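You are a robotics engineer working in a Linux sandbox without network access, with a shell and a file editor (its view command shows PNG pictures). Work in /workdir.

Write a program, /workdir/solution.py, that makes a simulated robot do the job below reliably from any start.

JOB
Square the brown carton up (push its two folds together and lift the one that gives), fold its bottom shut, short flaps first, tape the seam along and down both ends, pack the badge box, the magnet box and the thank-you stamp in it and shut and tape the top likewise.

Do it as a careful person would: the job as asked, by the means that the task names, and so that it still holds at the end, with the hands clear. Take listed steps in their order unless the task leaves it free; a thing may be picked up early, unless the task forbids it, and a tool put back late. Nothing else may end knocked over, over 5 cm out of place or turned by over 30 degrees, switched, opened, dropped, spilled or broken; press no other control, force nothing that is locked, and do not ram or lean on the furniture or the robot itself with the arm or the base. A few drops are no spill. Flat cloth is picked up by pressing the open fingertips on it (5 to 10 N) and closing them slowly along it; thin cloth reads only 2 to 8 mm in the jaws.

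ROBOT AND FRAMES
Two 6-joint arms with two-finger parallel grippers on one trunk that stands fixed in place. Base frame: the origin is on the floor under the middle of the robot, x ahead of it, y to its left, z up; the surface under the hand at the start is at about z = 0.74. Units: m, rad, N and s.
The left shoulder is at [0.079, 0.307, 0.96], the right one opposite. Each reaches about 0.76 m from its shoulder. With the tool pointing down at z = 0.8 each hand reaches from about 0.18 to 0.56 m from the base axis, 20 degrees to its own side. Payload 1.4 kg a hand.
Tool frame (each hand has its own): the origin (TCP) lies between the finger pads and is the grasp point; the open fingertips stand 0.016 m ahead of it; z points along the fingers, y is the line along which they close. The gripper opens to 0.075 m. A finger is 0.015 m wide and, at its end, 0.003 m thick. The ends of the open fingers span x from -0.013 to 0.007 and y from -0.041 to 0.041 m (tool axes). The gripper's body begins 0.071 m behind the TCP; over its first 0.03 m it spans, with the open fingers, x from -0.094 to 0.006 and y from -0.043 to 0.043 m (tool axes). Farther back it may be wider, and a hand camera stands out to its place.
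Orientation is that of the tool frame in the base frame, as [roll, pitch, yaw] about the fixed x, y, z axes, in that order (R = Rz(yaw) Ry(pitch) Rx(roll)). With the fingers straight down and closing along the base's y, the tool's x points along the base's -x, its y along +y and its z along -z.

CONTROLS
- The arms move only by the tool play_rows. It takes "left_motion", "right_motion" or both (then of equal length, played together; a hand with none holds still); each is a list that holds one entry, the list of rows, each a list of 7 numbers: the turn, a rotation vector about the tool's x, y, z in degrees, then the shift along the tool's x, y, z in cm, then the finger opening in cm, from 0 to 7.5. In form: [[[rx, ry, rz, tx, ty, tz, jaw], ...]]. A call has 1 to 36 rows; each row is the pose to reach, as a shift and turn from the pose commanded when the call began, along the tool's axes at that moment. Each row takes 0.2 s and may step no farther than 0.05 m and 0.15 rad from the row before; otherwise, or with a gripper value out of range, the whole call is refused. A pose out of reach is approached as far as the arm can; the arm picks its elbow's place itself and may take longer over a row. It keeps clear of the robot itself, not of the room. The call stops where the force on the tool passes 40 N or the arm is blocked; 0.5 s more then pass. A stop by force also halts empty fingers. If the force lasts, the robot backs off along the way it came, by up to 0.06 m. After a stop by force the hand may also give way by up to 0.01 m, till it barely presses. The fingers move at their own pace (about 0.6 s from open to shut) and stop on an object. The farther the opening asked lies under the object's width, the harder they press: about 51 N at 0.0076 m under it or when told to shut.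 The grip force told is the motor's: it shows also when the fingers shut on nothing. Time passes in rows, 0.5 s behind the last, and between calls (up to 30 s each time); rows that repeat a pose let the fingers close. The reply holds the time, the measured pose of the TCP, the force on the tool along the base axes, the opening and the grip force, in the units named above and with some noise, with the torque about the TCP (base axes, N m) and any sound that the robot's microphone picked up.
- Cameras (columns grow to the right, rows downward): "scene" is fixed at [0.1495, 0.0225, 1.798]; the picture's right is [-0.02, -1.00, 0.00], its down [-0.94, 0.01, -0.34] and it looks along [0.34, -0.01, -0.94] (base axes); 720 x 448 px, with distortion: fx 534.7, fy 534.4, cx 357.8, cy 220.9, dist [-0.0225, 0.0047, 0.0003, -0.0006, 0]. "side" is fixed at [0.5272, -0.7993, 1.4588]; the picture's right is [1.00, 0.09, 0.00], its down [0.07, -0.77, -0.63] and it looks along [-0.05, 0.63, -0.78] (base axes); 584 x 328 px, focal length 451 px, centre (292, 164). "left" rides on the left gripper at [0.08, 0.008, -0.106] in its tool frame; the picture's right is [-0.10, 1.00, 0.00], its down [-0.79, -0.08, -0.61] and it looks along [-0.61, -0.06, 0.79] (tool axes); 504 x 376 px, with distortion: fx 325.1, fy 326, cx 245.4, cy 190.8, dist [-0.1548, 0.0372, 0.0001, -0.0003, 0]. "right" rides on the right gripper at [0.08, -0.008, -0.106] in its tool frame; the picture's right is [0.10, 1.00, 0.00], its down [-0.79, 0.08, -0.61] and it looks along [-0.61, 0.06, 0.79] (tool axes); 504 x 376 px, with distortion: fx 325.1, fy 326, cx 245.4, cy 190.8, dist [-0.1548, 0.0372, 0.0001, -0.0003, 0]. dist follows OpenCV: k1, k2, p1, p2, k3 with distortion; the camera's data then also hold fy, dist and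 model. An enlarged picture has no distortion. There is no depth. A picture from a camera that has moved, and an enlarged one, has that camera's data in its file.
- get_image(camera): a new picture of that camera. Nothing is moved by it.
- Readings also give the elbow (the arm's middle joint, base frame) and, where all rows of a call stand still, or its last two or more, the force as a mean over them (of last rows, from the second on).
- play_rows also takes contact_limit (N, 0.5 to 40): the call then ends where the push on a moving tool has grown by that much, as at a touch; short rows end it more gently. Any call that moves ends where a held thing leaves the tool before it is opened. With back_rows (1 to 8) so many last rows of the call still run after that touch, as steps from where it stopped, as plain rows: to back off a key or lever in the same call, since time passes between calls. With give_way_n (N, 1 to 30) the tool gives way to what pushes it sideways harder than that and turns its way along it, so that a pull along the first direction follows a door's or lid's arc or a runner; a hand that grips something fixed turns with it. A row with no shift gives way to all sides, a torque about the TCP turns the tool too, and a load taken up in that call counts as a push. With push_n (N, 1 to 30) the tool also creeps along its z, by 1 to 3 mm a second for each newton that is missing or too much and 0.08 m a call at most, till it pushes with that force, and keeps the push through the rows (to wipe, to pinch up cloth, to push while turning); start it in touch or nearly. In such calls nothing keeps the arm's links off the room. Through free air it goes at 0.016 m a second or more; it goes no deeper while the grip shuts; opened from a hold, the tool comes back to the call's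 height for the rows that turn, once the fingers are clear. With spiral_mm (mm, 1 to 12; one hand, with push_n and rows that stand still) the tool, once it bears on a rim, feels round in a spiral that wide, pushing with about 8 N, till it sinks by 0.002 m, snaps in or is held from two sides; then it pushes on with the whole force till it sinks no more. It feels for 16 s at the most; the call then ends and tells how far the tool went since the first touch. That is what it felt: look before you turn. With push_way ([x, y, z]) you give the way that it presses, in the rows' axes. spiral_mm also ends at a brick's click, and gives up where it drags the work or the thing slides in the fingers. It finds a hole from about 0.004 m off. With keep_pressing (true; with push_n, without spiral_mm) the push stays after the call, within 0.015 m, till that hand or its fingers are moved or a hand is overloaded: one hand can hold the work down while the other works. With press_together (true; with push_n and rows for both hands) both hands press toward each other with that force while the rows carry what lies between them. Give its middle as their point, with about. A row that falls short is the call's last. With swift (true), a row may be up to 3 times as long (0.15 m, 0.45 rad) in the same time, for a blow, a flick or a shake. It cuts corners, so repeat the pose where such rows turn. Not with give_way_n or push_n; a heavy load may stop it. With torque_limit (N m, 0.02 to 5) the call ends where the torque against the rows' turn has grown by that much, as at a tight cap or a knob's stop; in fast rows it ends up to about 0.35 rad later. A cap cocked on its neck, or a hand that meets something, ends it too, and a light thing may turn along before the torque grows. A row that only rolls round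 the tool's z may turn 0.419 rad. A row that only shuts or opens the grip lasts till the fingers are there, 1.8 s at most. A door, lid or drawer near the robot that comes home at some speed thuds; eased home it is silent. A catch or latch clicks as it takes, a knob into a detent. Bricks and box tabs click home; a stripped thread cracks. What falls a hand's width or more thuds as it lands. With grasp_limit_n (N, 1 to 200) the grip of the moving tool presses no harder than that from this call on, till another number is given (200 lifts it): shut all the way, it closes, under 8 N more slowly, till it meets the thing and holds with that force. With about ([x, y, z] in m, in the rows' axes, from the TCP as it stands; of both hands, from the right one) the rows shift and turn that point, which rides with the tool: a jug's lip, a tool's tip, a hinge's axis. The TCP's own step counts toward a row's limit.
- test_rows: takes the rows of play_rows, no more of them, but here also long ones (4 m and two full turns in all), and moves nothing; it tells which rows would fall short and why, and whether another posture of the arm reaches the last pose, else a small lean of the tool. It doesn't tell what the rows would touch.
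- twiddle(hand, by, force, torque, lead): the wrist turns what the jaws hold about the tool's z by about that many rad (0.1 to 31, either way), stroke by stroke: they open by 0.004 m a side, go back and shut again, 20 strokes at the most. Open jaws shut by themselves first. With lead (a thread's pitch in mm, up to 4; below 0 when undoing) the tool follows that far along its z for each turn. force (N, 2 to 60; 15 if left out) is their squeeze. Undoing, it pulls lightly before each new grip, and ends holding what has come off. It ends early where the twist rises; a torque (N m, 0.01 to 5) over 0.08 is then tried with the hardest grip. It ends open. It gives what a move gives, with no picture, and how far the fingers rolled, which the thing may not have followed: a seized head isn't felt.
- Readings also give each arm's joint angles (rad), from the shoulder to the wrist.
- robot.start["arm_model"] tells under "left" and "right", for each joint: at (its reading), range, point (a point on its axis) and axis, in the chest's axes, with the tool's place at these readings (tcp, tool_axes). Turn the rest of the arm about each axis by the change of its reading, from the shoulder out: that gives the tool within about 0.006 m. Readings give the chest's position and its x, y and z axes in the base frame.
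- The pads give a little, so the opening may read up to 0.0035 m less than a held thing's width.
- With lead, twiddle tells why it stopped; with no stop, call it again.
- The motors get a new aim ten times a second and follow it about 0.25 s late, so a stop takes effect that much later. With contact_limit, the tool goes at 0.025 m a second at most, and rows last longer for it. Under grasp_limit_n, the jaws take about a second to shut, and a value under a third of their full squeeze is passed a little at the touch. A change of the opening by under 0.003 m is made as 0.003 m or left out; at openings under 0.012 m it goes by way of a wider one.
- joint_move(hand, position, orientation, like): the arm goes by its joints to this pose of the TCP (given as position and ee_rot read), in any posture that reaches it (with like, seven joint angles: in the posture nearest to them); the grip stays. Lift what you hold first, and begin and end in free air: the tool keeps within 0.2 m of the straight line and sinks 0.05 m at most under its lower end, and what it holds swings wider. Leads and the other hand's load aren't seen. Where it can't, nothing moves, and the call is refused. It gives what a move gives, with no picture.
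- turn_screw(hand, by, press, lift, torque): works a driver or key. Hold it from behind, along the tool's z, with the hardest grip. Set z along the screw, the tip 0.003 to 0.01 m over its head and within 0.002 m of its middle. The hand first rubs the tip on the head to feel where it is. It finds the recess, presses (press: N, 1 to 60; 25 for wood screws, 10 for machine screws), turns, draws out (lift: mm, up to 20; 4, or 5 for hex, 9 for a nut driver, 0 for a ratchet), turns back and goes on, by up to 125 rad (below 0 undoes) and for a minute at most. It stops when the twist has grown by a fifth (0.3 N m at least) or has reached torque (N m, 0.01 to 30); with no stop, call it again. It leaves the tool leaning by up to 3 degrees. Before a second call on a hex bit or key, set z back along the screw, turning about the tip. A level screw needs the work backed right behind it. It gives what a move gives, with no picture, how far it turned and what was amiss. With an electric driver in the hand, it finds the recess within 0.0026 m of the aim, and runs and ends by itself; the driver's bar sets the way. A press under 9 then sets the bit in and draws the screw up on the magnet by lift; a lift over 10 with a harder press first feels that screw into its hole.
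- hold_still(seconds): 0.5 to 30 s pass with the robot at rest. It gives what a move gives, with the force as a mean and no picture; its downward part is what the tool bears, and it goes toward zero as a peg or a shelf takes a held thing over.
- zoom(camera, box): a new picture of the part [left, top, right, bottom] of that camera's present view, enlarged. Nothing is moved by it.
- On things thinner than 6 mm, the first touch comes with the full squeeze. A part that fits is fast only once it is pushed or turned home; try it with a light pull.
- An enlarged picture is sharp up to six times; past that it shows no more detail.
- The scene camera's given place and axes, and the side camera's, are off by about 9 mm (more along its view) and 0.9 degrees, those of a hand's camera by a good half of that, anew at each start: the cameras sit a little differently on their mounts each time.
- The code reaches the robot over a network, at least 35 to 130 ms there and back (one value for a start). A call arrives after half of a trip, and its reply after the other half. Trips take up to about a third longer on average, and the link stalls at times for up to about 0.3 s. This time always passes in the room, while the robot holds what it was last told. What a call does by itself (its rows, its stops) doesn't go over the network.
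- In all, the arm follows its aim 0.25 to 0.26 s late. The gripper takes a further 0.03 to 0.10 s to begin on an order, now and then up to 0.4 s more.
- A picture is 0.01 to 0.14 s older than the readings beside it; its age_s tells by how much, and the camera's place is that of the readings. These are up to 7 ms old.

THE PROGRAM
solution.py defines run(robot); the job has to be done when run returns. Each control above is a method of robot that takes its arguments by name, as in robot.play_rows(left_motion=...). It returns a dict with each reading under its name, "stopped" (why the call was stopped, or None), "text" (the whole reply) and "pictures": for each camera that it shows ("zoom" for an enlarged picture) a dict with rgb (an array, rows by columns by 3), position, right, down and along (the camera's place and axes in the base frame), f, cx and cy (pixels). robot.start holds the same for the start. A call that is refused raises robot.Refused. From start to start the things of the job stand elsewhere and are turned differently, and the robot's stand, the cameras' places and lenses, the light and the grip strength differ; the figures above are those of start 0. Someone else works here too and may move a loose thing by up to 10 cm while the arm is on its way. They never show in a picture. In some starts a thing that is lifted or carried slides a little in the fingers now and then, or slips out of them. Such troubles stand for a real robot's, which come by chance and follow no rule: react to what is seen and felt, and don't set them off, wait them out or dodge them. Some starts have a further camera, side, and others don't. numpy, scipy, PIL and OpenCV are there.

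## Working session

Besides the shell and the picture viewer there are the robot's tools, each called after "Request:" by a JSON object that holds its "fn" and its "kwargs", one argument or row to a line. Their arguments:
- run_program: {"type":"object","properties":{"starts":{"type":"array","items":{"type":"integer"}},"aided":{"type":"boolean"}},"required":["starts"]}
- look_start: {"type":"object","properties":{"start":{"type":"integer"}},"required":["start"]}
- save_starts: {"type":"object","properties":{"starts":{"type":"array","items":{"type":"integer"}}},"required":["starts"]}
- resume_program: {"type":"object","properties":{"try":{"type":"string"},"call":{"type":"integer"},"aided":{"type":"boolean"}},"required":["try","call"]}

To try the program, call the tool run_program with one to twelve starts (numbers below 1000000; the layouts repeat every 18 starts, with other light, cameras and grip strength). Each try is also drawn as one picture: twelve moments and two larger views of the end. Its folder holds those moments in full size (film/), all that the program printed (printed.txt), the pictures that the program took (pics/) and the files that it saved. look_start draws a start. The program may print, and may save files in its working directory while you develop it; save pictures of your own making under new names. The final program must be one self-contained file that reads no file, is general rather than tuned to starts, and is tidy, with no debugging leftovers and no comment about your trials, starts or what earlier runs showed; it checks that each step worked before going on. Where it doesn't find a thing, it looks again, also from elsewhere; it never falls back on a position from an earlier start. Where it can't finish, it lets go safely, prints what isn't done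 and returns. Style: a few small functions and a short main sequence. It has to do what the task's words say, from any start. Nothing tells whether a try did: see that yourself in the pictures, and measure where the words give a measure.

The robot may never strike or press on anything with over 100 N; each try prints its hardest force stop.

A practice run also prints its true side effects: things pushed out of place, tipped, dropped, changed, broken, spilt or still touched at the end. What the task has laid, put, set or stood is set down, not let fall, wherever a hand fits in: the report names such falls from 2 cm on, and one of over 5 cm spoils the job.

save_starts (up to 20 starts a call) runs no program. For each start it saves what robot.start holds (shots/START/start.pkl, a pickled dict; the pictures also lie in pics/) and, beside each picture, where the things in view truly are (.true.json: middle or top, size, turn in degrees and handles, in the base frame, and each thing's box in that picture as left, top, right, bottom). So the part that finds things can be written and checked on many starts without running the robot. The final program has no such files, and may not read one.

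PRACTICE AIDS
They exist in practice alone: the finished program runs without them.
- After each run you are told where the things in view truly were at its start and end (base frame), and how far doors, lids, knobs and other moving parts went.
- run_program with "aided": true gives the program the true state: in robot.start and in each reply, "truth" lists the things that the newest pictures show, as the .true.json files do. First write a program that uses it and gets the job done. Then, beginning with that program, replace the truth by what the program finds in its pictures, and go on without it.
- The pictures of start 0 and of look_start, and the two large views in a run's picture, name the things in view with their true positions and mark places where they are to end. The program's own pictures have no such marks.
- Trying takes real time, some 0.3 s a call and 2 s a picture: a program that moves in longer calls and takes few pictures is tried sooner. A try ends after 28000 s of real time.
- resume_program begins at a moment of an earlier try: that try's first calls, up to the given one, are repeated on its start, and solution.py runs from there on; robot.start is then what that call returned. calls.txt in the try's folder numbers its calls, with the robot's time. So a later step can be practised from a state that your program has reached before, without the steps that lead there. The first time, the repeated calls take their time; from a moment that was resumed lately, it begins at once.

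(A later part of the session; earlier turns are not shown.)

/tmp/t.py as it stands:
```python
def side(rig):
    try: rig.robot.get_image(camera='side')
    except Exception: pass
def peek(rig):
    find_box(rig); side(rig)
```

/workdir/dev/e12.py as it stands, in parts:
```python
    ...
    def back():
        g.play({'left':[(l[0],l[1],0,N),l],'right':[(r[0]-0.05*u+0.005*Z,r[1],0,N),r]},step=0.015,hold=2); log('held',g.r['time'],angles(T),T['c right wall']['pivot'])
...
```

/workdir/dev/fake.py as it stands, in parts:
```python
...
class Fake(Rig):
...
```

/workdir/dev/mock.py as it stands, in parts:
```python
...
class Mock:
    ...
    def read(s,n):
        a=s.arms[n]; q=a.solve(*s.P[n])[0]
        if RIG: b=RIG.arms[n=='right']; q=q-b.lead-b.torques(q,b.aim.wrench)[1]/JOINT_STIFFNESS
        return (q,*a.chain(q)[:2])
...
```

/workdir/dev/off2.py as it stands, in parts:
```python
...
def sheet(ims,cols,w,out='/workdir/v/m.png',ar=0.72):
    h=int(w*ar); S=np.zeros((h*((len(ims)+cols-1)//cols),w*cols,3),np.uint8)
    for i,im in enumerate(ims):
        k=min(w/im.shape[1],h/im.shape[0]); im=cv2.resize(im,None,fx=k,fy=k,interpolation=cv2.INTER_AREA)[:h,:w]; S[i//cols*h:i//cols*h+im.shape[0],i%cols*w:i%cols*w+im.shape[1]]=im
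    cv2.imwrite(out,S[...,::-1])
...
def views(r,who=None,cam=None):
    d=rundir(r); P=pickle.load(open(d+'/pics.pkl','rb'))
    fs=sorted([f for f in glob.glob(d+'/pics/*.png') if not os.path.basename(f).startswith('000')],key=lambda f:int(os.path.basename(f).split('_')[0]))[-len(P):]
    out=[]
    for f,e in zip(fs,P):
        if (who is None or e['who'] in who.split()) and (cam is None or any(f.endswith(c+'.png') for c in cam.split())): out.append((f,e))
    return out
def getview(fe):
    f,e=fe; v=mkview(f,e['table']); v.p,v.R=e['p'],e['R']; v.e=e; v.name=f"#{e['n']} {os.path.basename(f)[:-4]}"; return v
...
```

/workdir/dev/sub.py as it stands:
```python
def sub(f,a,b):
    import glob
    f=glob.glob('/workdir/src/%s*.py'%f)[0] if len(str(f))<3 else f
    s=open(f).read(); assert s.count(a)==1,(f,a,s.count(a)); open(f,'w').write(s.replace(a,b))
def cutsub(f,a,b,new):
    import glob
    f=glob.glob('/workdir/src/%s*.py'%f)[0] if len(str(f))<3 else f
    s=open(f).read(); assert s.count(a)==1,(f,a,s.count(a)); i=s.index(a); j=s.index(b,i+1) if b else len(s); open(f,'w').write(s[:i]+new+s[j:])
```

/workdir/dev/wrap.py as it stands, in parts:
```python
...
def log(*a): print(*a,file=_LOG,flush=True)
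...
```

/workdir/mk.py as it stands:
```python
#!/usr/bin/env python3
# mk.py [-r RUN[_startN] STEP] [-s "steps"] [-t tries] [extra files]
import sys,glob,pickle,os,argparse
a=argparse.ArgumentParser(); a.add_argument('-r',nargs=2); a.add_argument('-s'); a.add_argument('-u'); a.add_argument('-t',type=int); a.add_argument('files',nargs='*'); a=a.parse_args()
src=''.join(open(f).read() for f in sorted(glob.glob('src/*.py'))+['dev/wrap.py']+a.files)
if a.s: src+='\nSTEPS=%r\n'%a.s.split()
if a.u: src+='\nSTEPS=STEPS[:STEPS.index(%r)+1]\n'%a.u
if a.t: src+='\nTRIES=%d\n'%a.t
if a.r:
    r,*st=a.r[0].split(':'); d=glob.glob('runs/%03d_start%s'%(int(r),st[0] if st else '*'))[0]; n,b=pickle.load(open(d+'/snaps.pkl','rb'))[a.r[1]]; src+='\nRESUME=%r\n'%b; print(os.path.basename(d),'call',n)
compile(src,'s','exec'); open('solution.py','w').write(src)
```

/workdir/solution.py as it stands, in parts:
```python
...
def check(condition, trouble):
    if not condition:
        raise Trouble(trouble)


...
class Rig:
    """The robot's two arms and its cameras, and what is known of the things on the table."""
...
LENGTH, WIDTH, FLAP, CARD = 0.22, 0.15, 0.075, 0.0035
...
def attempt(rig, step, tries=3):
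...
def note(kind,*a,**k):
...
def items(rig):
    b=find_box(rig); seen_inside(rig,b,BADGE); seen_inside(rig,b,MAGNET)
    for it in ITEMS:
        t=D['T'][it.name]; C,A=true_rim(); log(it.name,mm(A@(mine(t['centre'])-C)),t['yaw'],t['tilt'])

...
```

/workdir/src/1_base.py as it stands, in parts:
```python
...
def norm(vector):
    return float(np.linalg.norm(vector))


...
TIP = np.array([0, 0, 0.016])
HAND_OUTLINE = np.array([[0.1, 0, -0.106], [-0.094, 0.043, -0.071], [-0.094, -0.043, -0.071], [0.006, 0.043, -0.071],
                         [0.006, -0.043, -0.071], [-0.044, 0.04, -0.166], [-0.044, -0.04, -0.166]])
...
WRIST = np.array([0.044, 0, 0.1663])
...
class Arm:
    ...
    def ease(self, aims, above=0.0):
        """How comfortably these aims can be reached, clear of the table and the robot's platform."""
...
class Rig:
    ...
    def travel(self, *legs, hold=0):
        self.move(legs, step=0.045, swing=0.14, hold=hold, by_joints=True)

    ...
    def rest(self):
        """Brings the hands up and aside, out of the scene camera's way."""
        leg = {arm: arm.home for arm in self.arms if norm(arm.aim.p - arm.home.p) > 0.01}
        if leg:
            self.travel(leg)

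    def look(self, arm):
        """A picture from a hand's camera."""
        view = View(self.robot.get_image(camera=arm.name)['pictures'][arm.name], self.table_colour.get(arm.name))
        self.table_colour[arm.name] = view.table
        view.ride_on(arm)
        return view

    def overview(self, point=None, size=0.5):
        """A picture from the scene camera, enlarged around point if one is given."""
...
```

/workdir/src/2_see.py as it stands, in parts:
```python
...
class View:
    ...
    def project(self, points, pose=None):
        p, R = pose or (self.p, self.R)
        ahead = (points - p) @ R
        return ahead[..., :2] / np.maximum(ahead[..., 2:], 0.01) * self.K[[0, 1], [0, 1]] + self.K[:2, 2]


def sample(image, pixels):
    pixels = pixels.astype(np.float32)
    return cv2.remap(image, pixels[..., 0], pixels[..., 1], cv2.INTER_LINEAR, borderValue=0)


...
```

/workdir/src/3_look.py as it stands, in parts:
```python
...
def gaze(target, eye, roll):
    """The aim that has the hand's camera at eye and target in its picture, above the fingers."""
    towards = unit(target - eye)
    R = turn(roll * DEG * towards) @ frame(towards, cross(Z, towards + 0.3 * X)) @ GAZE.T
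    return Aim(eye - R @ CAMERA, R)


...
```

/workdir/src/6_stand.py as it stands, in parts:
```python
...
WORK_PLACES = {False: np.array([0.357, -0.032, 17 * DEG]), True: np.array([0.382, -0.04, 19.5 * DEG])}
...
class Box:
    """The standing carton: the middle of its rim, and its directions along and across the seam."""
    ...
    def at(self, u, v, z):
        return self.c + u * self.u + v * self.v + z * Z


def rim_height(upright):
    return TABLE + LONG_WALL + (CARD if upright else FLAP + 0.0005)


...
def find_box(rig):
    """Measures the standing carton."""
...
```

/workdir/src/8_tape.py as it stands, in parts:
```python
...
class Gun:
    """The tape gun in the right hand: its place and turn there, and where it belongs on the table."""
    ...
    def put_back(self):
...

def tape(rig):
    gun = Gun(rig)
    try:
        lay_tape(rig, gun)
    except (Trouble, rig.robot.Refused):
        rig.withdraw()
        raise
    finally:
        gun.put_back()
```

View /workdir/runs/088_start5/film.png

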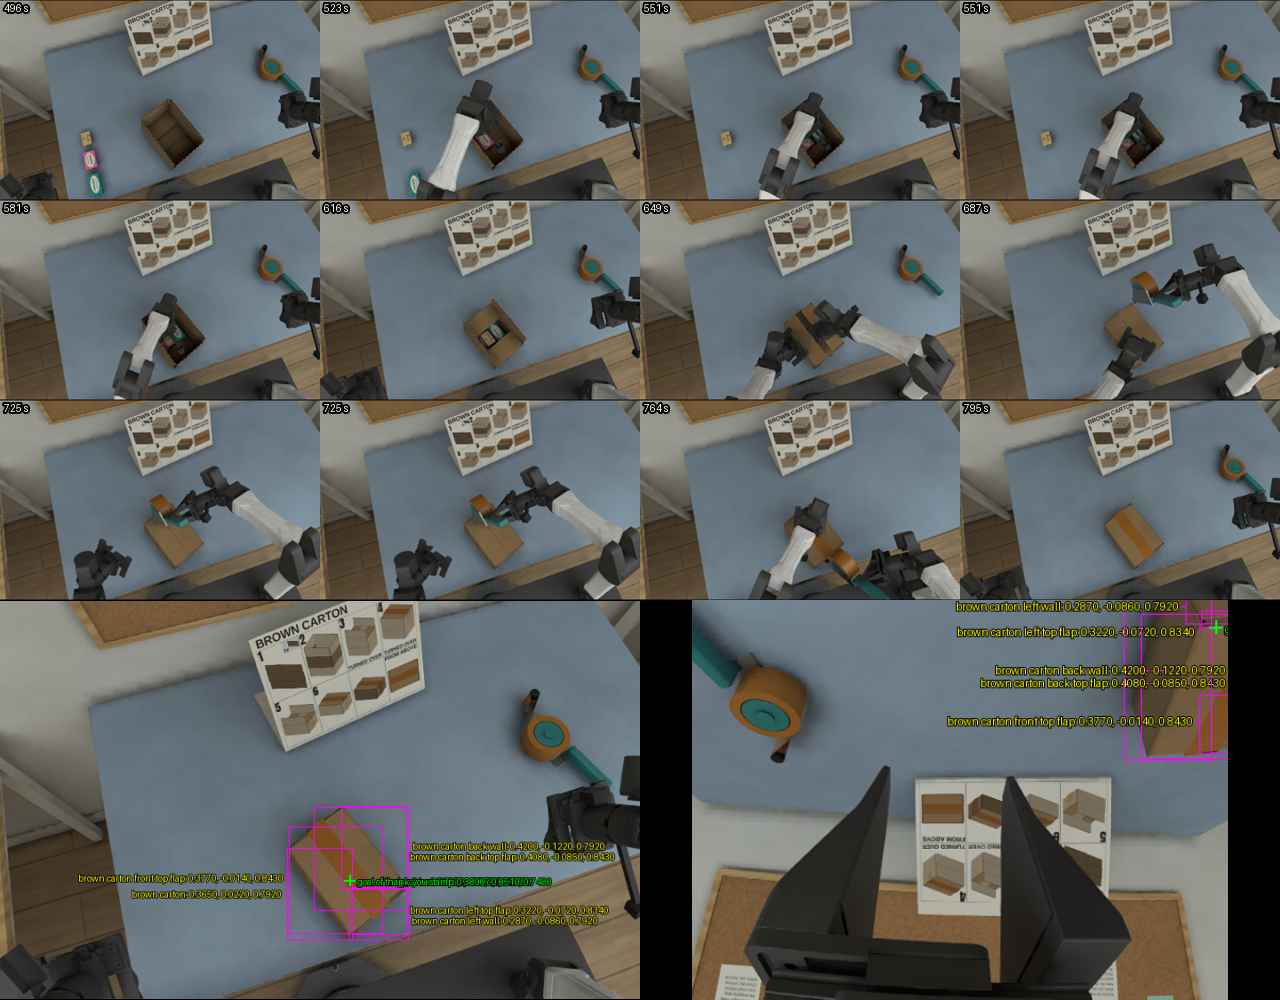

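```bash
cd /workdir && ls /tmp/*.py; cat dev/off2.py; cat dev/fake.py; cat m.py; cat runs/088*/printed.txt | head; ls runs/088*/pics | tail -12
```

```text
/tmp/a.py
/tmp/b.py
/tmp/p.py
/tmp/s1.py
/tmp/s2.py
/tmp/s3.py
/tmp/s4.py
/tmp/t.py
/tmp/x.py
import glob,os,json,pickle,sys,time
if os.path.exists('/workdir/v/m.png'): os.remove('/workdir/v/m.png')
for f in sorted(glob.glob('/workdir/src/[0-8]_*.py')): exec(compile(open(f).read(),f,'exec'))
np.set_printoptions(precision=3,suppress=True,linewidth=200)
def loadpic(f):
    c=json.load(open(f[:-4]+'.json')); c['rgb']=np.ascontiguousarray(cv2.imread(f)[...,::-1]); return c
def mkview(f,table=None):
    c=loadpic(f); v=View(c,table); v.rgb=cv2.undistort(c['rgb'],v.K,np.array(c['dist'],float)) if c.get('dist') else c['rgb']; return v
def draw(v,B,pose=None,scale=1,full=False,col=(255,0,0),im=None):
    im=cv2.resize(v.rgb,None,fx=scale,fy=scale) if im is None else im
    if B is None: return im
    if full:
        for b in v.project(B,pose):
            for i,j in EDGES: cv2.line(im,*[tuple(np.clip(np.round((b[k]+0.5)*scale-0.5),-9999,9999).astype(int).tolist()) for k in(i,j)],col,1)
    else:
        for q in outline(v,B,pose,0.005)[1]: cv2.circle(im,tuple(np.round((q+0.5)*scale-0.5).astype(int).tolist()),1,col,-1)
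    return im
def sheet(ims,cols,w,out='/workdir/v/m.png',ar=0.72):
    h=int(w*ar); S=np.zeros((h*((len(ims)+cols-1)//cols),w*cols,3),np.uint8)
    for i,im in enumerate(ims):
        k=min(w/im.shape[1],h/im.shape[0]); im=cv2.resize(im,None,fx=k,fy=k,interpolation=cv2.INTER_AREA)[:h,:w]; S[i//cols*h:i//cols*h+im.shape[0],i%cols*w:i%cols*w+im.shape[1]]=im
    cv2.imwrite(out,S[...,::-1])
def true_flat(T):
    P=[];Q=[]
    for k,q in(('c',(-0.075,0)),('c back wall',(0.075,0)),('c left wall',(-0.11,0)),('c back top flap',(0.075,0.0888)),('c back bottom flap',(0.075,-0.0888)),('c front top flap',(-0.075,0.0888)),('c front bottom flap',(-0.075,-0.0888)),('c left top flap',(-0.11,0.085)),('c left bottom flap',(-0.11,-0.085))):
        if k in T: P.append(T[k]['centre'][:2]); Q.append((q[1],-q[0]))
    P=np.array(P);Q=np.array(Q); zp=(P-P.mean(0))@[1,1j]; zq=(Q-Q.mean(0))@[1,1j]; yaw=np.angle((zp*zq.conj()).sum())
    return np.array((*(P.mean(0)-turn(yaw*Z)[:2,:2]@Q.mean(0)),yaw))
LAY=pickle.load(open('/workdir/dev/lay.pkl','rb'))
def rundir(r):
    r,*st=str(r).split(':'); return glob.glob('/workdir/runs/%03d_start%s'%(int(r),st[0] if st else '*'))[0]
def views(r,who=None,cam=None):
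    d=rundir(r); P=pickle.load(open(d+'/pics.pkl','rb'))
    fs=sorted([f for f in glob.glob(d+'/pics/*.png') if not os.path.basename(f).startswith('000')],key=lambda f:int(os.path.basename(f).split('_')[0]))[-len(P):]
    out=[]
    for f,e in zip(fs,P):
        if (who is None or e['who'] in who.split()) and (cam is None or any(f.endswith(c+'.png') for c in cam.split())): out.append((f,e))
    return out
def getview(fe):
    f,e=fe; v=mkview(f,e['table']); v.p,v.R=e['p'],e['R']; v.e=e; v.name=f"#{e['n']} {os.path.basename(f)[:-4]}"; return v
def masks(v,colour='brown'): return (np.dstack([v.mask(colour),v.mask('table')*0.4,v.mask('table')])*255).astype(np.uint8)
def label(im,t): im=im.copy(); cv2.putText(im,t,(4,im.shape[1]//22),0,im.shape[1]/700,(255,255,0),max(1,im.shape[1]//400)); return im
exec(open('dev/off2.py').read())
def note(*a,**k): pass
class Fake(Rig):
    def __init__(s,up=False):
        s.left,s.right=s.arms=Arm('left',1),Arm('right',-1); s.rec=[]; s.upright=up; s.flaps=[0]*4; s.places={}; s.heard=[]
        for a in s.arms: s.put(a,a.home); a.gap=0.022
    def put(s,a,aim): a.aim=aim; a.read=a.motors(aim)[0]
    def move(s,legs,**k):
        for leg in legs:
            for a,aim in leg.items(): s.put(a,aim); s.rec.append((s.tag,a,aim,a.motors(aim)))
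    tag=''
    def grip(s,*a,**k): pass
    def settle(s,*a,**k): pass
    def overview(s,*a): return None
def fake_gun(rig,off=0.0):
    g=Gun.__new__(Gun); g.rig,g.arm=rig,rig.right; g.p,g.R=-(GUN_GRIP[0]-[off,0,0])@GUN_GRIP[1],GUN_GRIP[1].T
    g.arm.weight,g.arm.weight_at=5.0,g.p+g.R@(0.008*X); return g
#!/usr/bin/env python3
# montage: m.py [-r run] [-c cols] [-w width] [-s start] [-e end] [-k pattern]
import sys,glob,os,argparse
from PIL import Image,ImageDraw
a=argparse.ArgumentParser(); a.add_argument('-r',default=None); a.add_argument('-c',type=int,default=3); a.add_argument('-w',type=int,default=500)
a.add_argument('-s',type=int,default=0); a.add_argument('-e',type=int,default=None); a.add_argument('-k',default=''); a.add_argument('-o',default='v/m.png'); a.add_argument('-d',default='pics'); a.add_argument('-i',default=None); a.add_argument('-t',type=int,default=1)
a=a.parse_args()
runs=sorted(glob.glob('runs/*'),key=lambda s:int(os.path.basename(s).split('_')[0]))
d=runs[-1] if a.r is None else [r for r in runs if int(os.path.basename(r).split('_')[0])==int(a.r)][0]
fs=[f for f in glob.glob(f'{d}/{a.d}/*.png') if not os.path.basename(f).startswith('000_') and any(k in os.path.basename(f) for k in a.k.split(','))]
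def key(f):
    b=os.path.basename(f).split('_')[0]
    return (int(b) if b.isdigit() else 0,f)
fs.sort(key=key)
fs=fs[a.s:a.e:a.t] if a.i is None else [fs[int(i)] for i in a.i.split(',')]
h=int(a.w*0.66); n=len(fs); rows=(n+a.c-1)//a.c
W=Image.new('RGB',(a.w*min(a.c,n),h*rows))
for i,f in enumerate(fs):
    im=Image.open(f).convert('RGB'); k=min(a.w/im.width,h/im.height); im=im.resize((int(im.width*k),int(im.height*k)),Image.LANCZOS)
    ImageDraw.Draw(im).text((3,3),os.path.basename(f)[:-4],fill=(255,255,0))
    W.paste(im,((i%a.c)*a.w,(i//a.c)*h))
W.save(a.o); print(d,n,W.size)
454_zoom.json
454_zoom.png
457_zoom.json
457_zoom.png
483_zoom.json
483_zoom.png
497_zoom.json
497_zoom.png
527_zoom.json
527_zoom.png
528_side.json
528_side.png
```

```bash
cd /workdir && cat > /tmp/a.py <<'E'
exec(open('dev/fake.py').read())
for up in (False,True):
    rig=Fake(up); box=Box(WORK_PLACES[up],rim_height(up))
    for arm,end in ((rig.left,1),(rig.right,-1)):
        print('up',up,arm.name)
        for u,v,z in ((0.2,0.1,0.13),(0.2,0.14,0.12),(0.22,0.12,0.14),(0.22,0.16,0.1),(0.24,0.16,0.12),(0.2,0.05,0.15)):
            out=[]
            for roll in range(-180,180,30):
                aim=gaze(box.at(end*0.113,0,-0.03),box.at(end*u,arm.side*v,z),roll)
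                hand=aim.p+np.vstack([HAND_OUTLINE,TIP+0.04*Y,TIP-0.04*Y,-WRIST])@aim.R.T
                e=arm.ease([aim])
                if e>0.05: out.append(f"{roll}:e{e:.2f} x{hand[:,0].max():.2f} z{hand[:,2].min()-box.c[2]:.2f}")
            print(' ',u,v,z,' | '.join(out))
E
python3 /tmp/a.py
```

```text
up False left
  0.2 0.1 0.13 -180:e0.33 x0.55 z-0.05 | 60:e0.11 x0.54 z0.01
  0.2 0.14 0.12 -180:e0.28 x0.53 z-0.06 | 30:e0.24 x0.52 z0.03 | 60:e0.17 x0.52 z0.01
  0.22 0.12 0.14 
  0.22 0.16 0.1 30:e0.35 x0.53 z0.03
  0.24 0.16 0.12 30:e0.12 x0.55 z0.04
  0.2 0.05 0.15 
up False right
  0.2 0.1 0.13 -120:e0.27 x0.21 z-0.01 | -90:e0.60 x0.24 z-0.00 | -60:e0.70 x0.26 z0.01 | -30:e0.56 x0.27 z0.03 | 0:e0.49 x0.33 z0.03 | 30:e0.48 x0.36 z0.01 | 60:e0.55 x0.36 z-0.00 | 90:e0.64 x0.36 z-0.01 | 120:e0.43 x0.32 z-0.04
  0.2 0.14 0.12 -90:e0.36 x0.23 z-0.00 | -60:e0.65 x0.25 z0.01 | -30:e0.66 x0.27 z0.03 | 0:e0.53 x0.32 z0.03 | 30:e0.44 x0.36 z0.01 | 60:e0.42 x0.37 z-0.00 | 90:e0.48 x0.37 z-0.01 | 120:e0.39 x0.34 z-0.05 | 150:e0.22 x0.28 z-0.06
  0.22 0.12 0.14 -120:e0.24 x0.20 z0.00 | -90:e0.55 x0.23 z0.01 | -60:e0.66 x0.25 z0.03 | -30:e0.55 x0.26 z0.04 | 0:e0.47 x0.32 z0.04 | 30:e0.44 x0.35 z0.03 | 60:e0.48 x0.35 z0.01 | 90:e0.59 x0.35 z0.00 | 120:e0.44 x0.31 z-0.03 | 150:e0.08 x0.26 z-0.04
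  0.22 0.16 0.1 -90:e0.20 x0.22 z-0.01 | -60:e0.47 x0.24 z0.01 | -30:e0.70 x0.26 z0.02 | 0:e0.64 x0.30 z0.03 | 30:e0.52 x0.35 z0.01 | 60:e0.46 x0.36 z-0.01 | 90:e0.46 x0.36 z-0.02 | 120:e0.30 x0.34 z-0.06 | 150:e0.16 x0.28 z-0.08
  0.24 0.16 0.12 -90:e0.32 x0.21 z0.01 | -60:e0.57 x0.24 z0.02 | -30:e0.65 x0.25 z0.04 | 0:e0.55 x0.30 z0.05 | 30:e0.46 x0.34 z0.03 | 60:e0.40 x0.35 z0.01 | 90:e0.41 x0.35 z-0.00 | 120:e0.34 x0.32 z-0.04 | 150:e0.05 x0.26 z-0.06
  0.2 0.05 0.15 -150:e0.35 x0.21 z-0.01 | -120:e0.56 x0.23 z0.00 | -90:e0.53 x0.25 z0.01 | -60:e0.39 x0.26 z0.02 | -30:e0.32 x0.31 z0.03 | 0:e0.35 x0.35 z0.03 | 30:e0.45 x0.35 z0.02 | 60:e0.63 x0.35 z0.01 | 90:e0.59 x0.33 z0.00 | 120:e0.14 x0.27 z-0.01
up True left
  0.2 0.1 0.13 -180:e0.34 x0.56 z-0.05 | 30:e0.18 x0.55 z0.03 | 60:e0.14 x0.55 z0.01
  0.2 0.14 0.12 -180:e0.25 x0.55 z-0.06 | 30:e0.49 x0.53 z0.03 | 60:e0.20 x0.54 z0.01
  0.22 0.12 0.14 -180:e0.20 x0.58 z-0.04 | 30:e0.20 x0.56 z0.04
  0.22 0.16 0.1 -180:e0.15 x0.57 z-0.08 | 30:e0.45 x0.55 z0.03 | 60:e0.07 x0.55 z0.01
  0.24 0.16 0.12 30:e0.34 x0.57 z0.04
  0.2 0.05 0.15 
up True right
  0.2 0.1 0.13 -90:e0.21 x0.26 z-0.00 | -60:e0.51 x0.29 z0.01 | -30:e0.68 x0.30 z0.03 | 0:e0.74 x0.36 z0.03 | 30:e0.69 x0.39 z0.01 | 60:e0.73 x0.39 z-0.00 | 90:e0.64 x0.39 z-0.01 | 120:e0.43 x0.35 z-0.04 | 150:e0.11 x0.30 z-0.05
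  0.2 0.14 0.12 -90:e0.06 x0.26 z-0.00 | -60:e0.38 x0.28 z0.01 | -30:e0.67 x0.30 z0.03 | 0:e0.71 x0.35 z0.03 | 30:e0.64 x0.39 z0.01 | 60:e0.57 x0.40 z-0.00 | 90:e0.58 x0.40 z-0.01 | 120:e0.42 x0.38 z-0.05 | 150:e0.29 x0.32 z-0.06
  0.22 0.12 0.14 -90:e0.24 x0.25 z0.01 | -60:e0.53 x0.28 z0.03 | -30:e0.76 x0.29 z0.04 | 0:e0.73 x0.35 z0.04 | 30:e0.66 x0.38 z0.03 | 60:e0.67 x0.38 z0.01 | 90:e0.60 x0.38 z0.00 | 120:e0.37 x0.35 z-0.03 | 150:e0.14 x0.29 z-0.04
  0.22 0.16 0.1 -60:e0.19 x0.27 z0.01 | -30:e0.47 x0.29 z0.02 | 0:e0.53 x0.33 z0.03 | 30:e0.55 x0.38 z0.01 | 60:e0.60 x0.40 z-0.01 | 90:e0.49 x0.40 z-0.02 | 120:e0.34 x0.37 z-0.06 | 150:e0.18 x0.32 z-0.08
  0.24 0.16 0.12 -60:e0.27 x0.26 z0.02 | -30:e0.52 x0.28 z0.04 | 0:e0.69 x0.33 z0.05 | 30:e0.68 x0.37 z0.03 | 60:e0.59 x0.38 z0.01 | 90:e0.52 x0.38 z-0.00 | 120:e0.37 x0.35 z-0.04 | 150:e0.11 x0.30 z-0.06
  0.2 0.05 0.15 -90:e0.29 x0.27 z0.01 | -60:e0.58 x0.29 z0.02 | -30:e0.62 x0.33 z0.03 | 0:e0.60 x0.38 z0.03 | 30:e0.68 x0.38 z0.02 | 60:e0.70 x0.38 z0.01 | 90:e0.44 x0.36 z0.00 | 120:e0.17 x0.30 z-0.01
```

```bash
cd /workdir && cat > /tmp/x.py <<'E'
def inspect_all(rig):
    box=find_box(rig); log('BOX',box.c,box.place)
    rig.overview(box.c,0.35)
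    rig.travel({arm: gaze(box.at(arm.side*0.113,0,-0.03),box.at(arm.side*0.21,arm.side*0.15,0.11),30) for arm in rig.arms},hold=1)
    for arm in rig.arms: rig.look(arm)
    rig.rest()
E
./mk.py -r 88 end -s "inspect_all" -t 1 /tmp/t.py /tmp/x.py
```

```text
088_start5 call 468
```

Request:
{"fn": "resume_program", "kwargs": {
  "try": "088_start5",
  "call": 468,
  "aided": true
}}

```text
start 5: the program ran to its end; ended at 803 s after 6 calls; force stops 0; side effects: none; picture: runs/089_start5/film.png
truly, at the start (base frame, m): badge box middle [0.568, 0.063, 0.755], turned -179.0 degrees; brown carton inside top [0.39, -0.209, 0.818], turned -117.0 degrees; magnet box middle [0.428, 0.013, 0.757], turned 23.0 degrees; thank-you stamp middle [0.595, -0.097, 0.752], turned -149.0 degrees; brown carton back wall middle [0.362, -0.363, 0.751], turned to 178.0 degrees (shut 90.0, open 0.0); brown carton back bottom flap middle [0.283, -0.323, 0.751], turned to 0.0 degrees (shut 90.0, open 0.0); brown carton right wall middle [0.346, -0.395, 0.744], turned to 2.0 degrees (shut 90.0, open 0.0); brown carton right bottom flap middle [0.27, -0.356, 0.744], turned to -0.0 degrees (shut 90.0, open 0.0); brown carton back top flap middle [0.441, -0.403, 0.751], turned to 0.0 degrees (shut 90.0, open 0.0); brown carton right top flap middle [0.421, -0.433, 0.744], turned to -0.0 degrees (shut 90.0, open 0.0); brown carton front bottom flap middle [0.35, -0.189, 0.742], turned to 0.0 degrees (shut 90.0, open 0.0); brown carton left wall middle [0.446, -0.198, 0.748], turned to 2.0 degrees (shut 90.0, open 0.0); brown carton left bottom flap middle [0.37, -0.16, 0.748], turned to 0.0 degrees (shut 90.0, open 0.0); brown carton front top flap middle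 [0.509, -0.27, 0.742], turned to 0.0 degrees (shut 90.0, open 0.0); brown carton left top flap middle [0.521, -0.237, 0.748], turned to 0.0 degrees (shut 90.0, open 0.0); teal tape gun middle [0.556, -0.662, 0.769], turned 19.0 degrees
truly, at the end (base frame, m): brown carton middle [0.365, 0.022, 0.792], turned 19.0 degrees; brown carton left top flap middle [0.322, -0.072, 0.834], turned to 97.4 degrees (shut 90.0, open 0.0); brown carton back top flap middle [0.408, -0.085, 0.843], turned to 90.6 degrees (shut 90.0, open 0.0); brown carton back wall middle [0.42, -0.122, 0.792], turned to 92.6 degrees (shut 90.0, open 0.0); brown carton left wall middle [0.287, -0.086, 0.792], turned to 87.4 degrees (shut 90.0, open 0.0); brown carton front top flap middle [0.377, -0.014, 0.843], turned to 90.5 degrees (shut 90.0, open 0.0); brown carton left bottom flap middle [0.322, -0.072, 0.747], turned to 91.4 degrees (shut 90.0, open 0.0)
truly, parts that move: brown carton back wall turns from 90 (shut) to 0 (open) degrees: 178 at the start, 92.5 to 178 on the way, 92.6 at the end; brown carton back bottom flap turns from 90 (shut) to 0 (open) degrees: 0 at the start, 0 to 90.4 on the way, 90 at the end; brown carton right wall turns from 90 (shut) to 0 (open) degrees: 2 at the start, 2 to 87.5 on the way, 87.4 at the end; brown carton right bottom flap turns from 90 (shut) to 0 (open) degrees: -0 at the start, -0 to 92.7 on the way, 89.7 at the end; brown carton back top flap turns from 90 (shut) to 0 (open) degrees: 0 at the start, -0.4 to 90.6 on the way, 90.6 at the end; brown carton right top flap turns from 90 (shut) to 0 (open) degrees: -0 at the start, -0 to 168.4 on the way, 99.9 at the end; brown carton front bottom flap turns from 90 (shut) to 0 (open) degrees: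 0 at the start, 0 to 90.4 on the way, 90 at the end; brown carton left wall turns from 90 (shut) to 0 (open) degrees: 2 at the start, 2 to 87.5 on the way, 87.4 at the end
```

```bash
cd /workdir && cat runs/089*/log.txt | cut -c1-200; cat > /tmp/a.py <<'E'
exec(open('dev/off2.py').read())
V=[getview(f) for f in views(89)][1:]
ims=[v.rgb for v in V]+[cv2.applyColorMap(np.clip((v.warm-0.5)*255,0,255).astype(np.uint8),cv2.COLORMAP_JET)[...,::-1] for v in V]
sheet(ims,3,520)
E
python3 /tmp/a.py
```

```text
== inspect_all #468 794s C[387 -49 792] el90 az19 W87 B91/90/90/90 T97/100/90/91
#469 pic scene find_box
  box [387 -51] [18 93 0 95 95 90 90] 0.91 0.91 true C[387 -49 792] el90 az19 W87 B91/90/90/90 T97/100/90/91
BOX [ 0.387 -0.051  0.844] [ 0.387 -0.051  0.322]
#470 pic scene inspect_all
#471 799s inspect_all |l[498 37 878] e[-3 0 -3]1d F[-3 1 0] g75 |r[276 -146 875] e[-4 -3 -3]1d F[1 -1 0] g50 C[387 -49 792] el90 az19 W87 B91/90/90/90 T97/100/90/91
#472 pic left inspect_all
#473 pic right inspect_all
#474 803s rest C[387 -49 792] el90 az19 W87 B91/90/90/90 T97/100/90/91
== end #474 803s C[387 -49 792] el90 az19 W87 B91/90/90/90 T97/100/90/91
```

View /workdir/v/m.png

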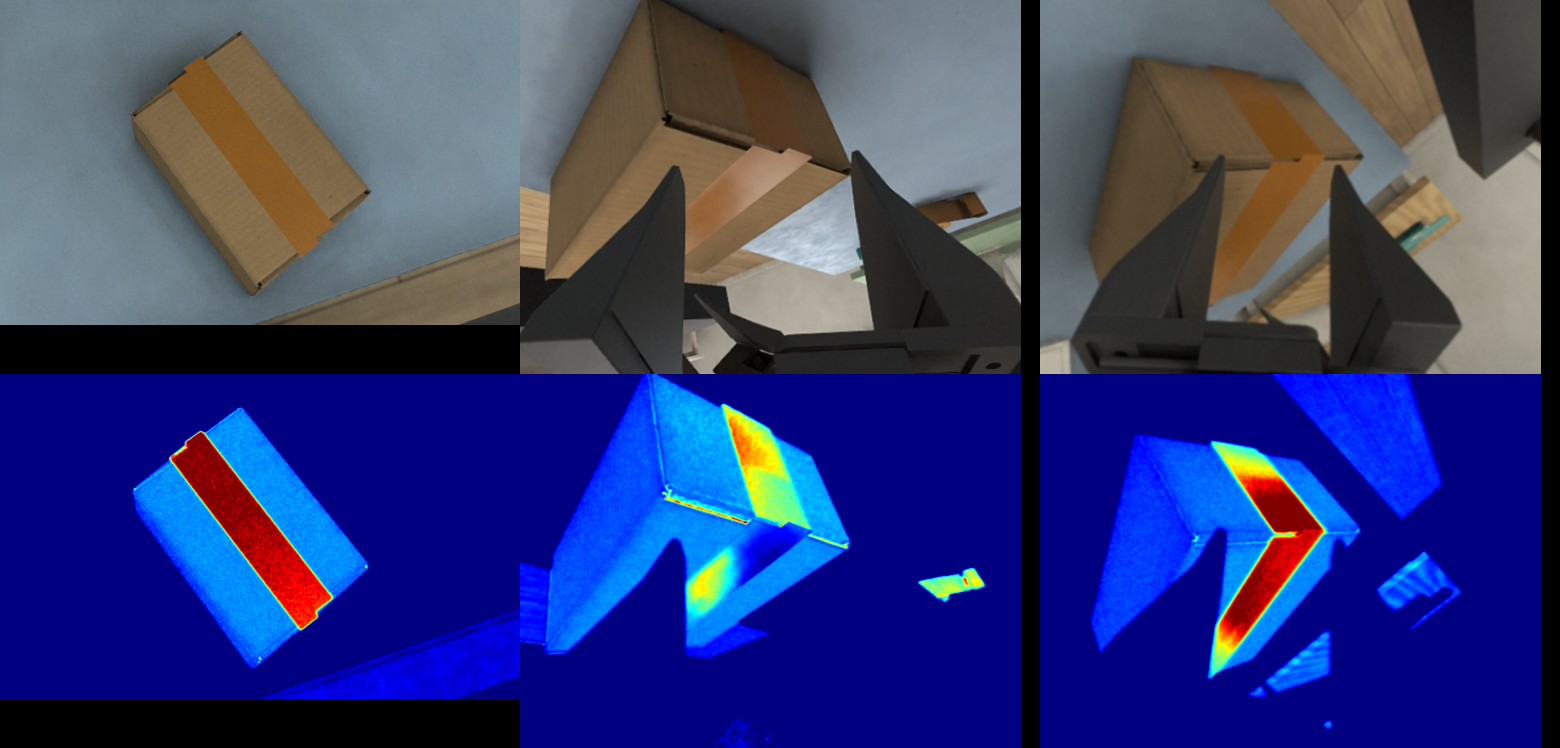

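```bash
cd /workdir && cat dev/sub.py && cat > /tmp/a.py <<'E'
exec(open('dev/off2.py').read())
def contrast(view, across, start, end):
    line = np.linspace(start, end, int(norm(end - start) / 0.004))
    colours = np.dstack([view.warm, view.green, np.log(view.light)]).astype(np.float32)
    left, middle, right = (np.median(sample(colours, view.project(line[:, None] + np.outer(v + np.linspace(-0.01, 0.01, 9), across))), 1) for v in (0.05, 0, -0.05))
    return middle-left,middle-right
V=[getview(f) for f in views(89)][1:]
box=Box(np.array([0.387,-0.051,0.322]),0.8445)
for v,(a,b) in zip(V+V[1:2],((box.at(-.1,0,0),box.at(.1,0,0)),(box.at(.113,0,-.008),box.at(.113,0,-.05)),(box.at(-.113,0,-.008),box.at(-.113,0,-.05)),(box.at(0.02,0,0),box.at(0.1,0,0)))):
    l,r=contrast(v,box.v,a,b); print(v.name)
    for k in range(3): print('  ',(100*l[::1+len(l)//25,k]).round().astype(int),(100*r[::1+len(l)//25,k]).round().astype(int))
l,r=contrast(V[1],box.u,box.at(0.03,0.078,-0.01),box.at(0.03,0.078,-0.05))
for k in range(3): print('  ',(100*l[:,k]).round().astype(int),(100*r[:,k]).round().astype(int))
E
python3 /tmp/a.py
```

```text
def sub(f,a,b):
    import glob
    f=glob.glob('/workdir/src/%s*.py'%f)[0] if len(str(f))<3 else f
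    s=open(f).read(); assert s.count(a)==1,(f,a,s.count(a)); open(f,'w').write(s.replace(a,b))
def cutsub(f,a,b,new):
    import glob
    f=glob.glob('/workdir/src/%s*.py'%f)[0] if len(str(f))<3 else f
    s=open(f).read(); assert s.count(a)==1,(f,a,s.count(a)); i=s.index(a); j=s.index(b,i+1) if b else len(s); open(f,'w').write(s[:i]+new+s[j:])
#470 531_zoom
   [60 59 63 63 63 67 66 66 67 69 71 68 69 71 74 75 75 76 75 74 71 74 74 72 76] [61 59 63 62 64 66 66 66 67 68 71 68 69 71 74 75 74 76 74 73 71 73 73 72 74]
   [10  9 11 11 11 12 12 13 13 13 14 14 14 14 15 16 14 16 16 15 15 15 15 15 15] [10  9 11 11 11 12 12 12 13 12 14 14 14 14 15 16 15 16 15 15 15 15 14 15 15]
   [-13 -13 -15 -16 -16 -18 -20 -20 -20 -19 -18 -16 -17 -16 -18 -19 -21 -19 -18 -19 -18 -18 -18 -16 -18] [-12 -12 -15 -12 -12 -12 -12 -11  -9  -9 -10 -10 -11 -11 -14 -15 -16 -16 -15 -16 -15 -15 -17 -17 -18]
#472 533_left
   [26 26 26 24 23 25 24 25 25 28] [24 23 24 22 21 22 22 24 23 27]
   [-3 -3 -3 -4 -3 -2 -2 -2 -3 -2] [-3 -3 -3 -3 -2 -3 -2 -2 -3 -1]
   [ 5 -1 -3 -3 -3 -2 -1 -1 -1 -3] [20  5 -2 -4 -5 -5 -6 -5 -5 -6]
#473 534_right
   [90 88 85 83 81 80 77 72 68 65] [90 89 87 85 83 83 79 74 70 67]
   [21 21 20 19 18 18 17 15 13 12] [21 21 20 19 18 18 17 15 13 12]
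   [-19 -22 -24 -23 -23 -23 -22 -20 -19 -18] [-14 -17 -17 -16 -17 -17 -16 -15 -14 -13]
#472 533_left
   [ 87  88  87  81  75  76  70  65  60  54  48  41   7  -2 -14 -17 -17 -18 -18 -16] [ 29  31  31  28  25  24  20  16  11   8   3  -3  -8 -11 -15 -18 -19 -19 -19 -17]
   [ 4  5  6  4  3  3  2  1  0  0 -1 -1 -5 -5 -7 -7 -7 -7 -7 -7] [ 0  0  1 -2 -2 -2 -3 -4 -5 -5 -6 -6 -7 -7 -7 -7 -7 -7 -7 -7]
   [89 87 86 85 86 87 89 88 90 89 91 94 52 31 28 32 31 31 32 30] [ 3  1  0  1  1  2  3  5  7 10 14 17 21 23 28 30 32 30 29 29]
   [ 0  0  0  1  0  0  0  0 -1 -1] [ 0 -1 -1  1 -1  0 -1  0  0 -1]
   [0 0 0 0 0 0 0 0 0 0] [0 0 0 1 0 0 0 0 0 0]
   [4 4 3 3 2 1 2 2 2 2] [ 0  1  1  0  1 -1  0  0  0 -1]
```

```bash
cd /workdir && python3 - <<'E'
exec(open('dev/sub.py').read())
f='/workdir/src/8_tape.py'
sub(f,'''def tape(rig):
    gun = Gun(rig)
''','''def bare_length(view, box, start, end):
    """How much of the line from start to end looks like the card beside it, and so has no tape on it."""
    line = np.linspace(start, end, int(norm(end - start) / 0.002))[:, None]
    colours = np.dstack([view.warm, 2 * view.green, 0.7 * np.log(view.light)]).astype(np.float32)
    middle, *sides = (np.median(sample(colours, view.project(line + np.outer(np.linspace(v - 0.01, v + 0.01, 9), box.v))), 1)
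                      for v in (0, 0.05, -0.05))
    contrast = np.linalg.norm(np.maximum(middle - sides, [-np.inf, -np.inf, 0]), axis=2).min(0)
    return 0.002 * (contrast < 0.08).sum()


def check_tape(rig):
    """Looks at the seam from above, and at each end with a hand's camera."""
    box = find_box(rig)
    bare = [bare_length(rig.overview(box.c, 0.35), box, box.at(-0.106, 0, 0), box.at(0.106, 0, 0))]
    walls = {arm: box.at(arm.side * (LENGTH / 2 + CARD), 0, 0) for arm in rig.arms}
    rig.travel({arm: gaze(wall - 0.03 * Z, box.at(arm.side * 0.21, arm.side * 0.15, 0.11), 30)
                for arm, wall in walls.items()}, hold=1)
    bare += [bare_length(rig.look(arm), box, wall - 0.008 * Z, wall - 0.044 * Z) for arm, wall in walls.items()]
    rig.rest()
    note('bare', np.round(bare, 3))  #dev
    check(max(bare) < 0.007, 'the tape has a gap')


def tape(rig):
    """Tapes the far end, the seam and the near end in one run, and puts the gun back."""
    gun = Gun(rig)
''')
sub(f,'''        gun.put_back()
''','''        gun.put_back()
    check_tape(rig)
''')
cutsub(9,"STEPS = ",None,'''JOB = (('measure the arms and cameras', calibrate),
       ('make room', clear_table),
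       ('lay the carton ready', centre_flat),
       ('square the carton up', square),
       ('stand it bottom up', stand),
       ("fold the bottom's short flaps", fold_short_flaps),
       ("fold the bottom's long flaps", fold_long_flaps),
       ('tape the bottom', tape),
       ('turn the carton over', turn_over),
       ('pack the three things', pack),
       ("fold the top's short flaps", fold_short_flaps),
       ("fold the top's long flaps", fold_long_flaps),
       ('tape the top', tape))


def run(robot):
    rig = Rig(robot)
    for done, (_, step) in enumerate(JOB):
        if not attempt(rig, step):
            print('Not done:', '; '.join(task for task, _ in JOB[done:]))
            return
    print('The carton is packed and taped shut.')
STEPS = 'calibrate clear_table centre_flat square stand fold_short_flaps fold_long_flaps tape turn_over pack fold_short_flaps2 fold_long_flaps2 tape2'.split()  #dev
''')
E
cat > fin.py <<'E'
#!/usr/bin/env python3
import glob,re
src=''.join(open(f).read().strip('\n')+'\n\n\n' for f in sorted(glob.glob('src/*.py')))
src='\n'.join(l for l in src.split('\n') if not l.rstrip().endswith('#dev'))
src=re.sub(r'\n{4,}','\n\n\n',src).rstrip('\n')+'\n'
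compile(src,'s','exec'); assert 'note(' not in src
open('solution.py','w').write(src); print(src.count('\n'),'lines')
E
chmod +x fin.py; cat > st.sh <<'E'
# status of the runs of the last batch: st.sh [first run number]
for d in runs/*; do n=$(basename $d | cut -d_ -f1); if [ $((10#$n)) -ge ${1} ] && [ -f $d/log.txt ]; then echo "$(basename $d): $(grep -E "TROUBLE|FAILED|CRASH|== end|bare|Error" $d/log.txt | sed 's/  TROUBLE/T/; s/ el.* az/ az/' | cut -c1-150 | tr '\n' ';')"; fi; done
E
chmod +x st.sh; ./mk.py
```

```text
(no output)
```

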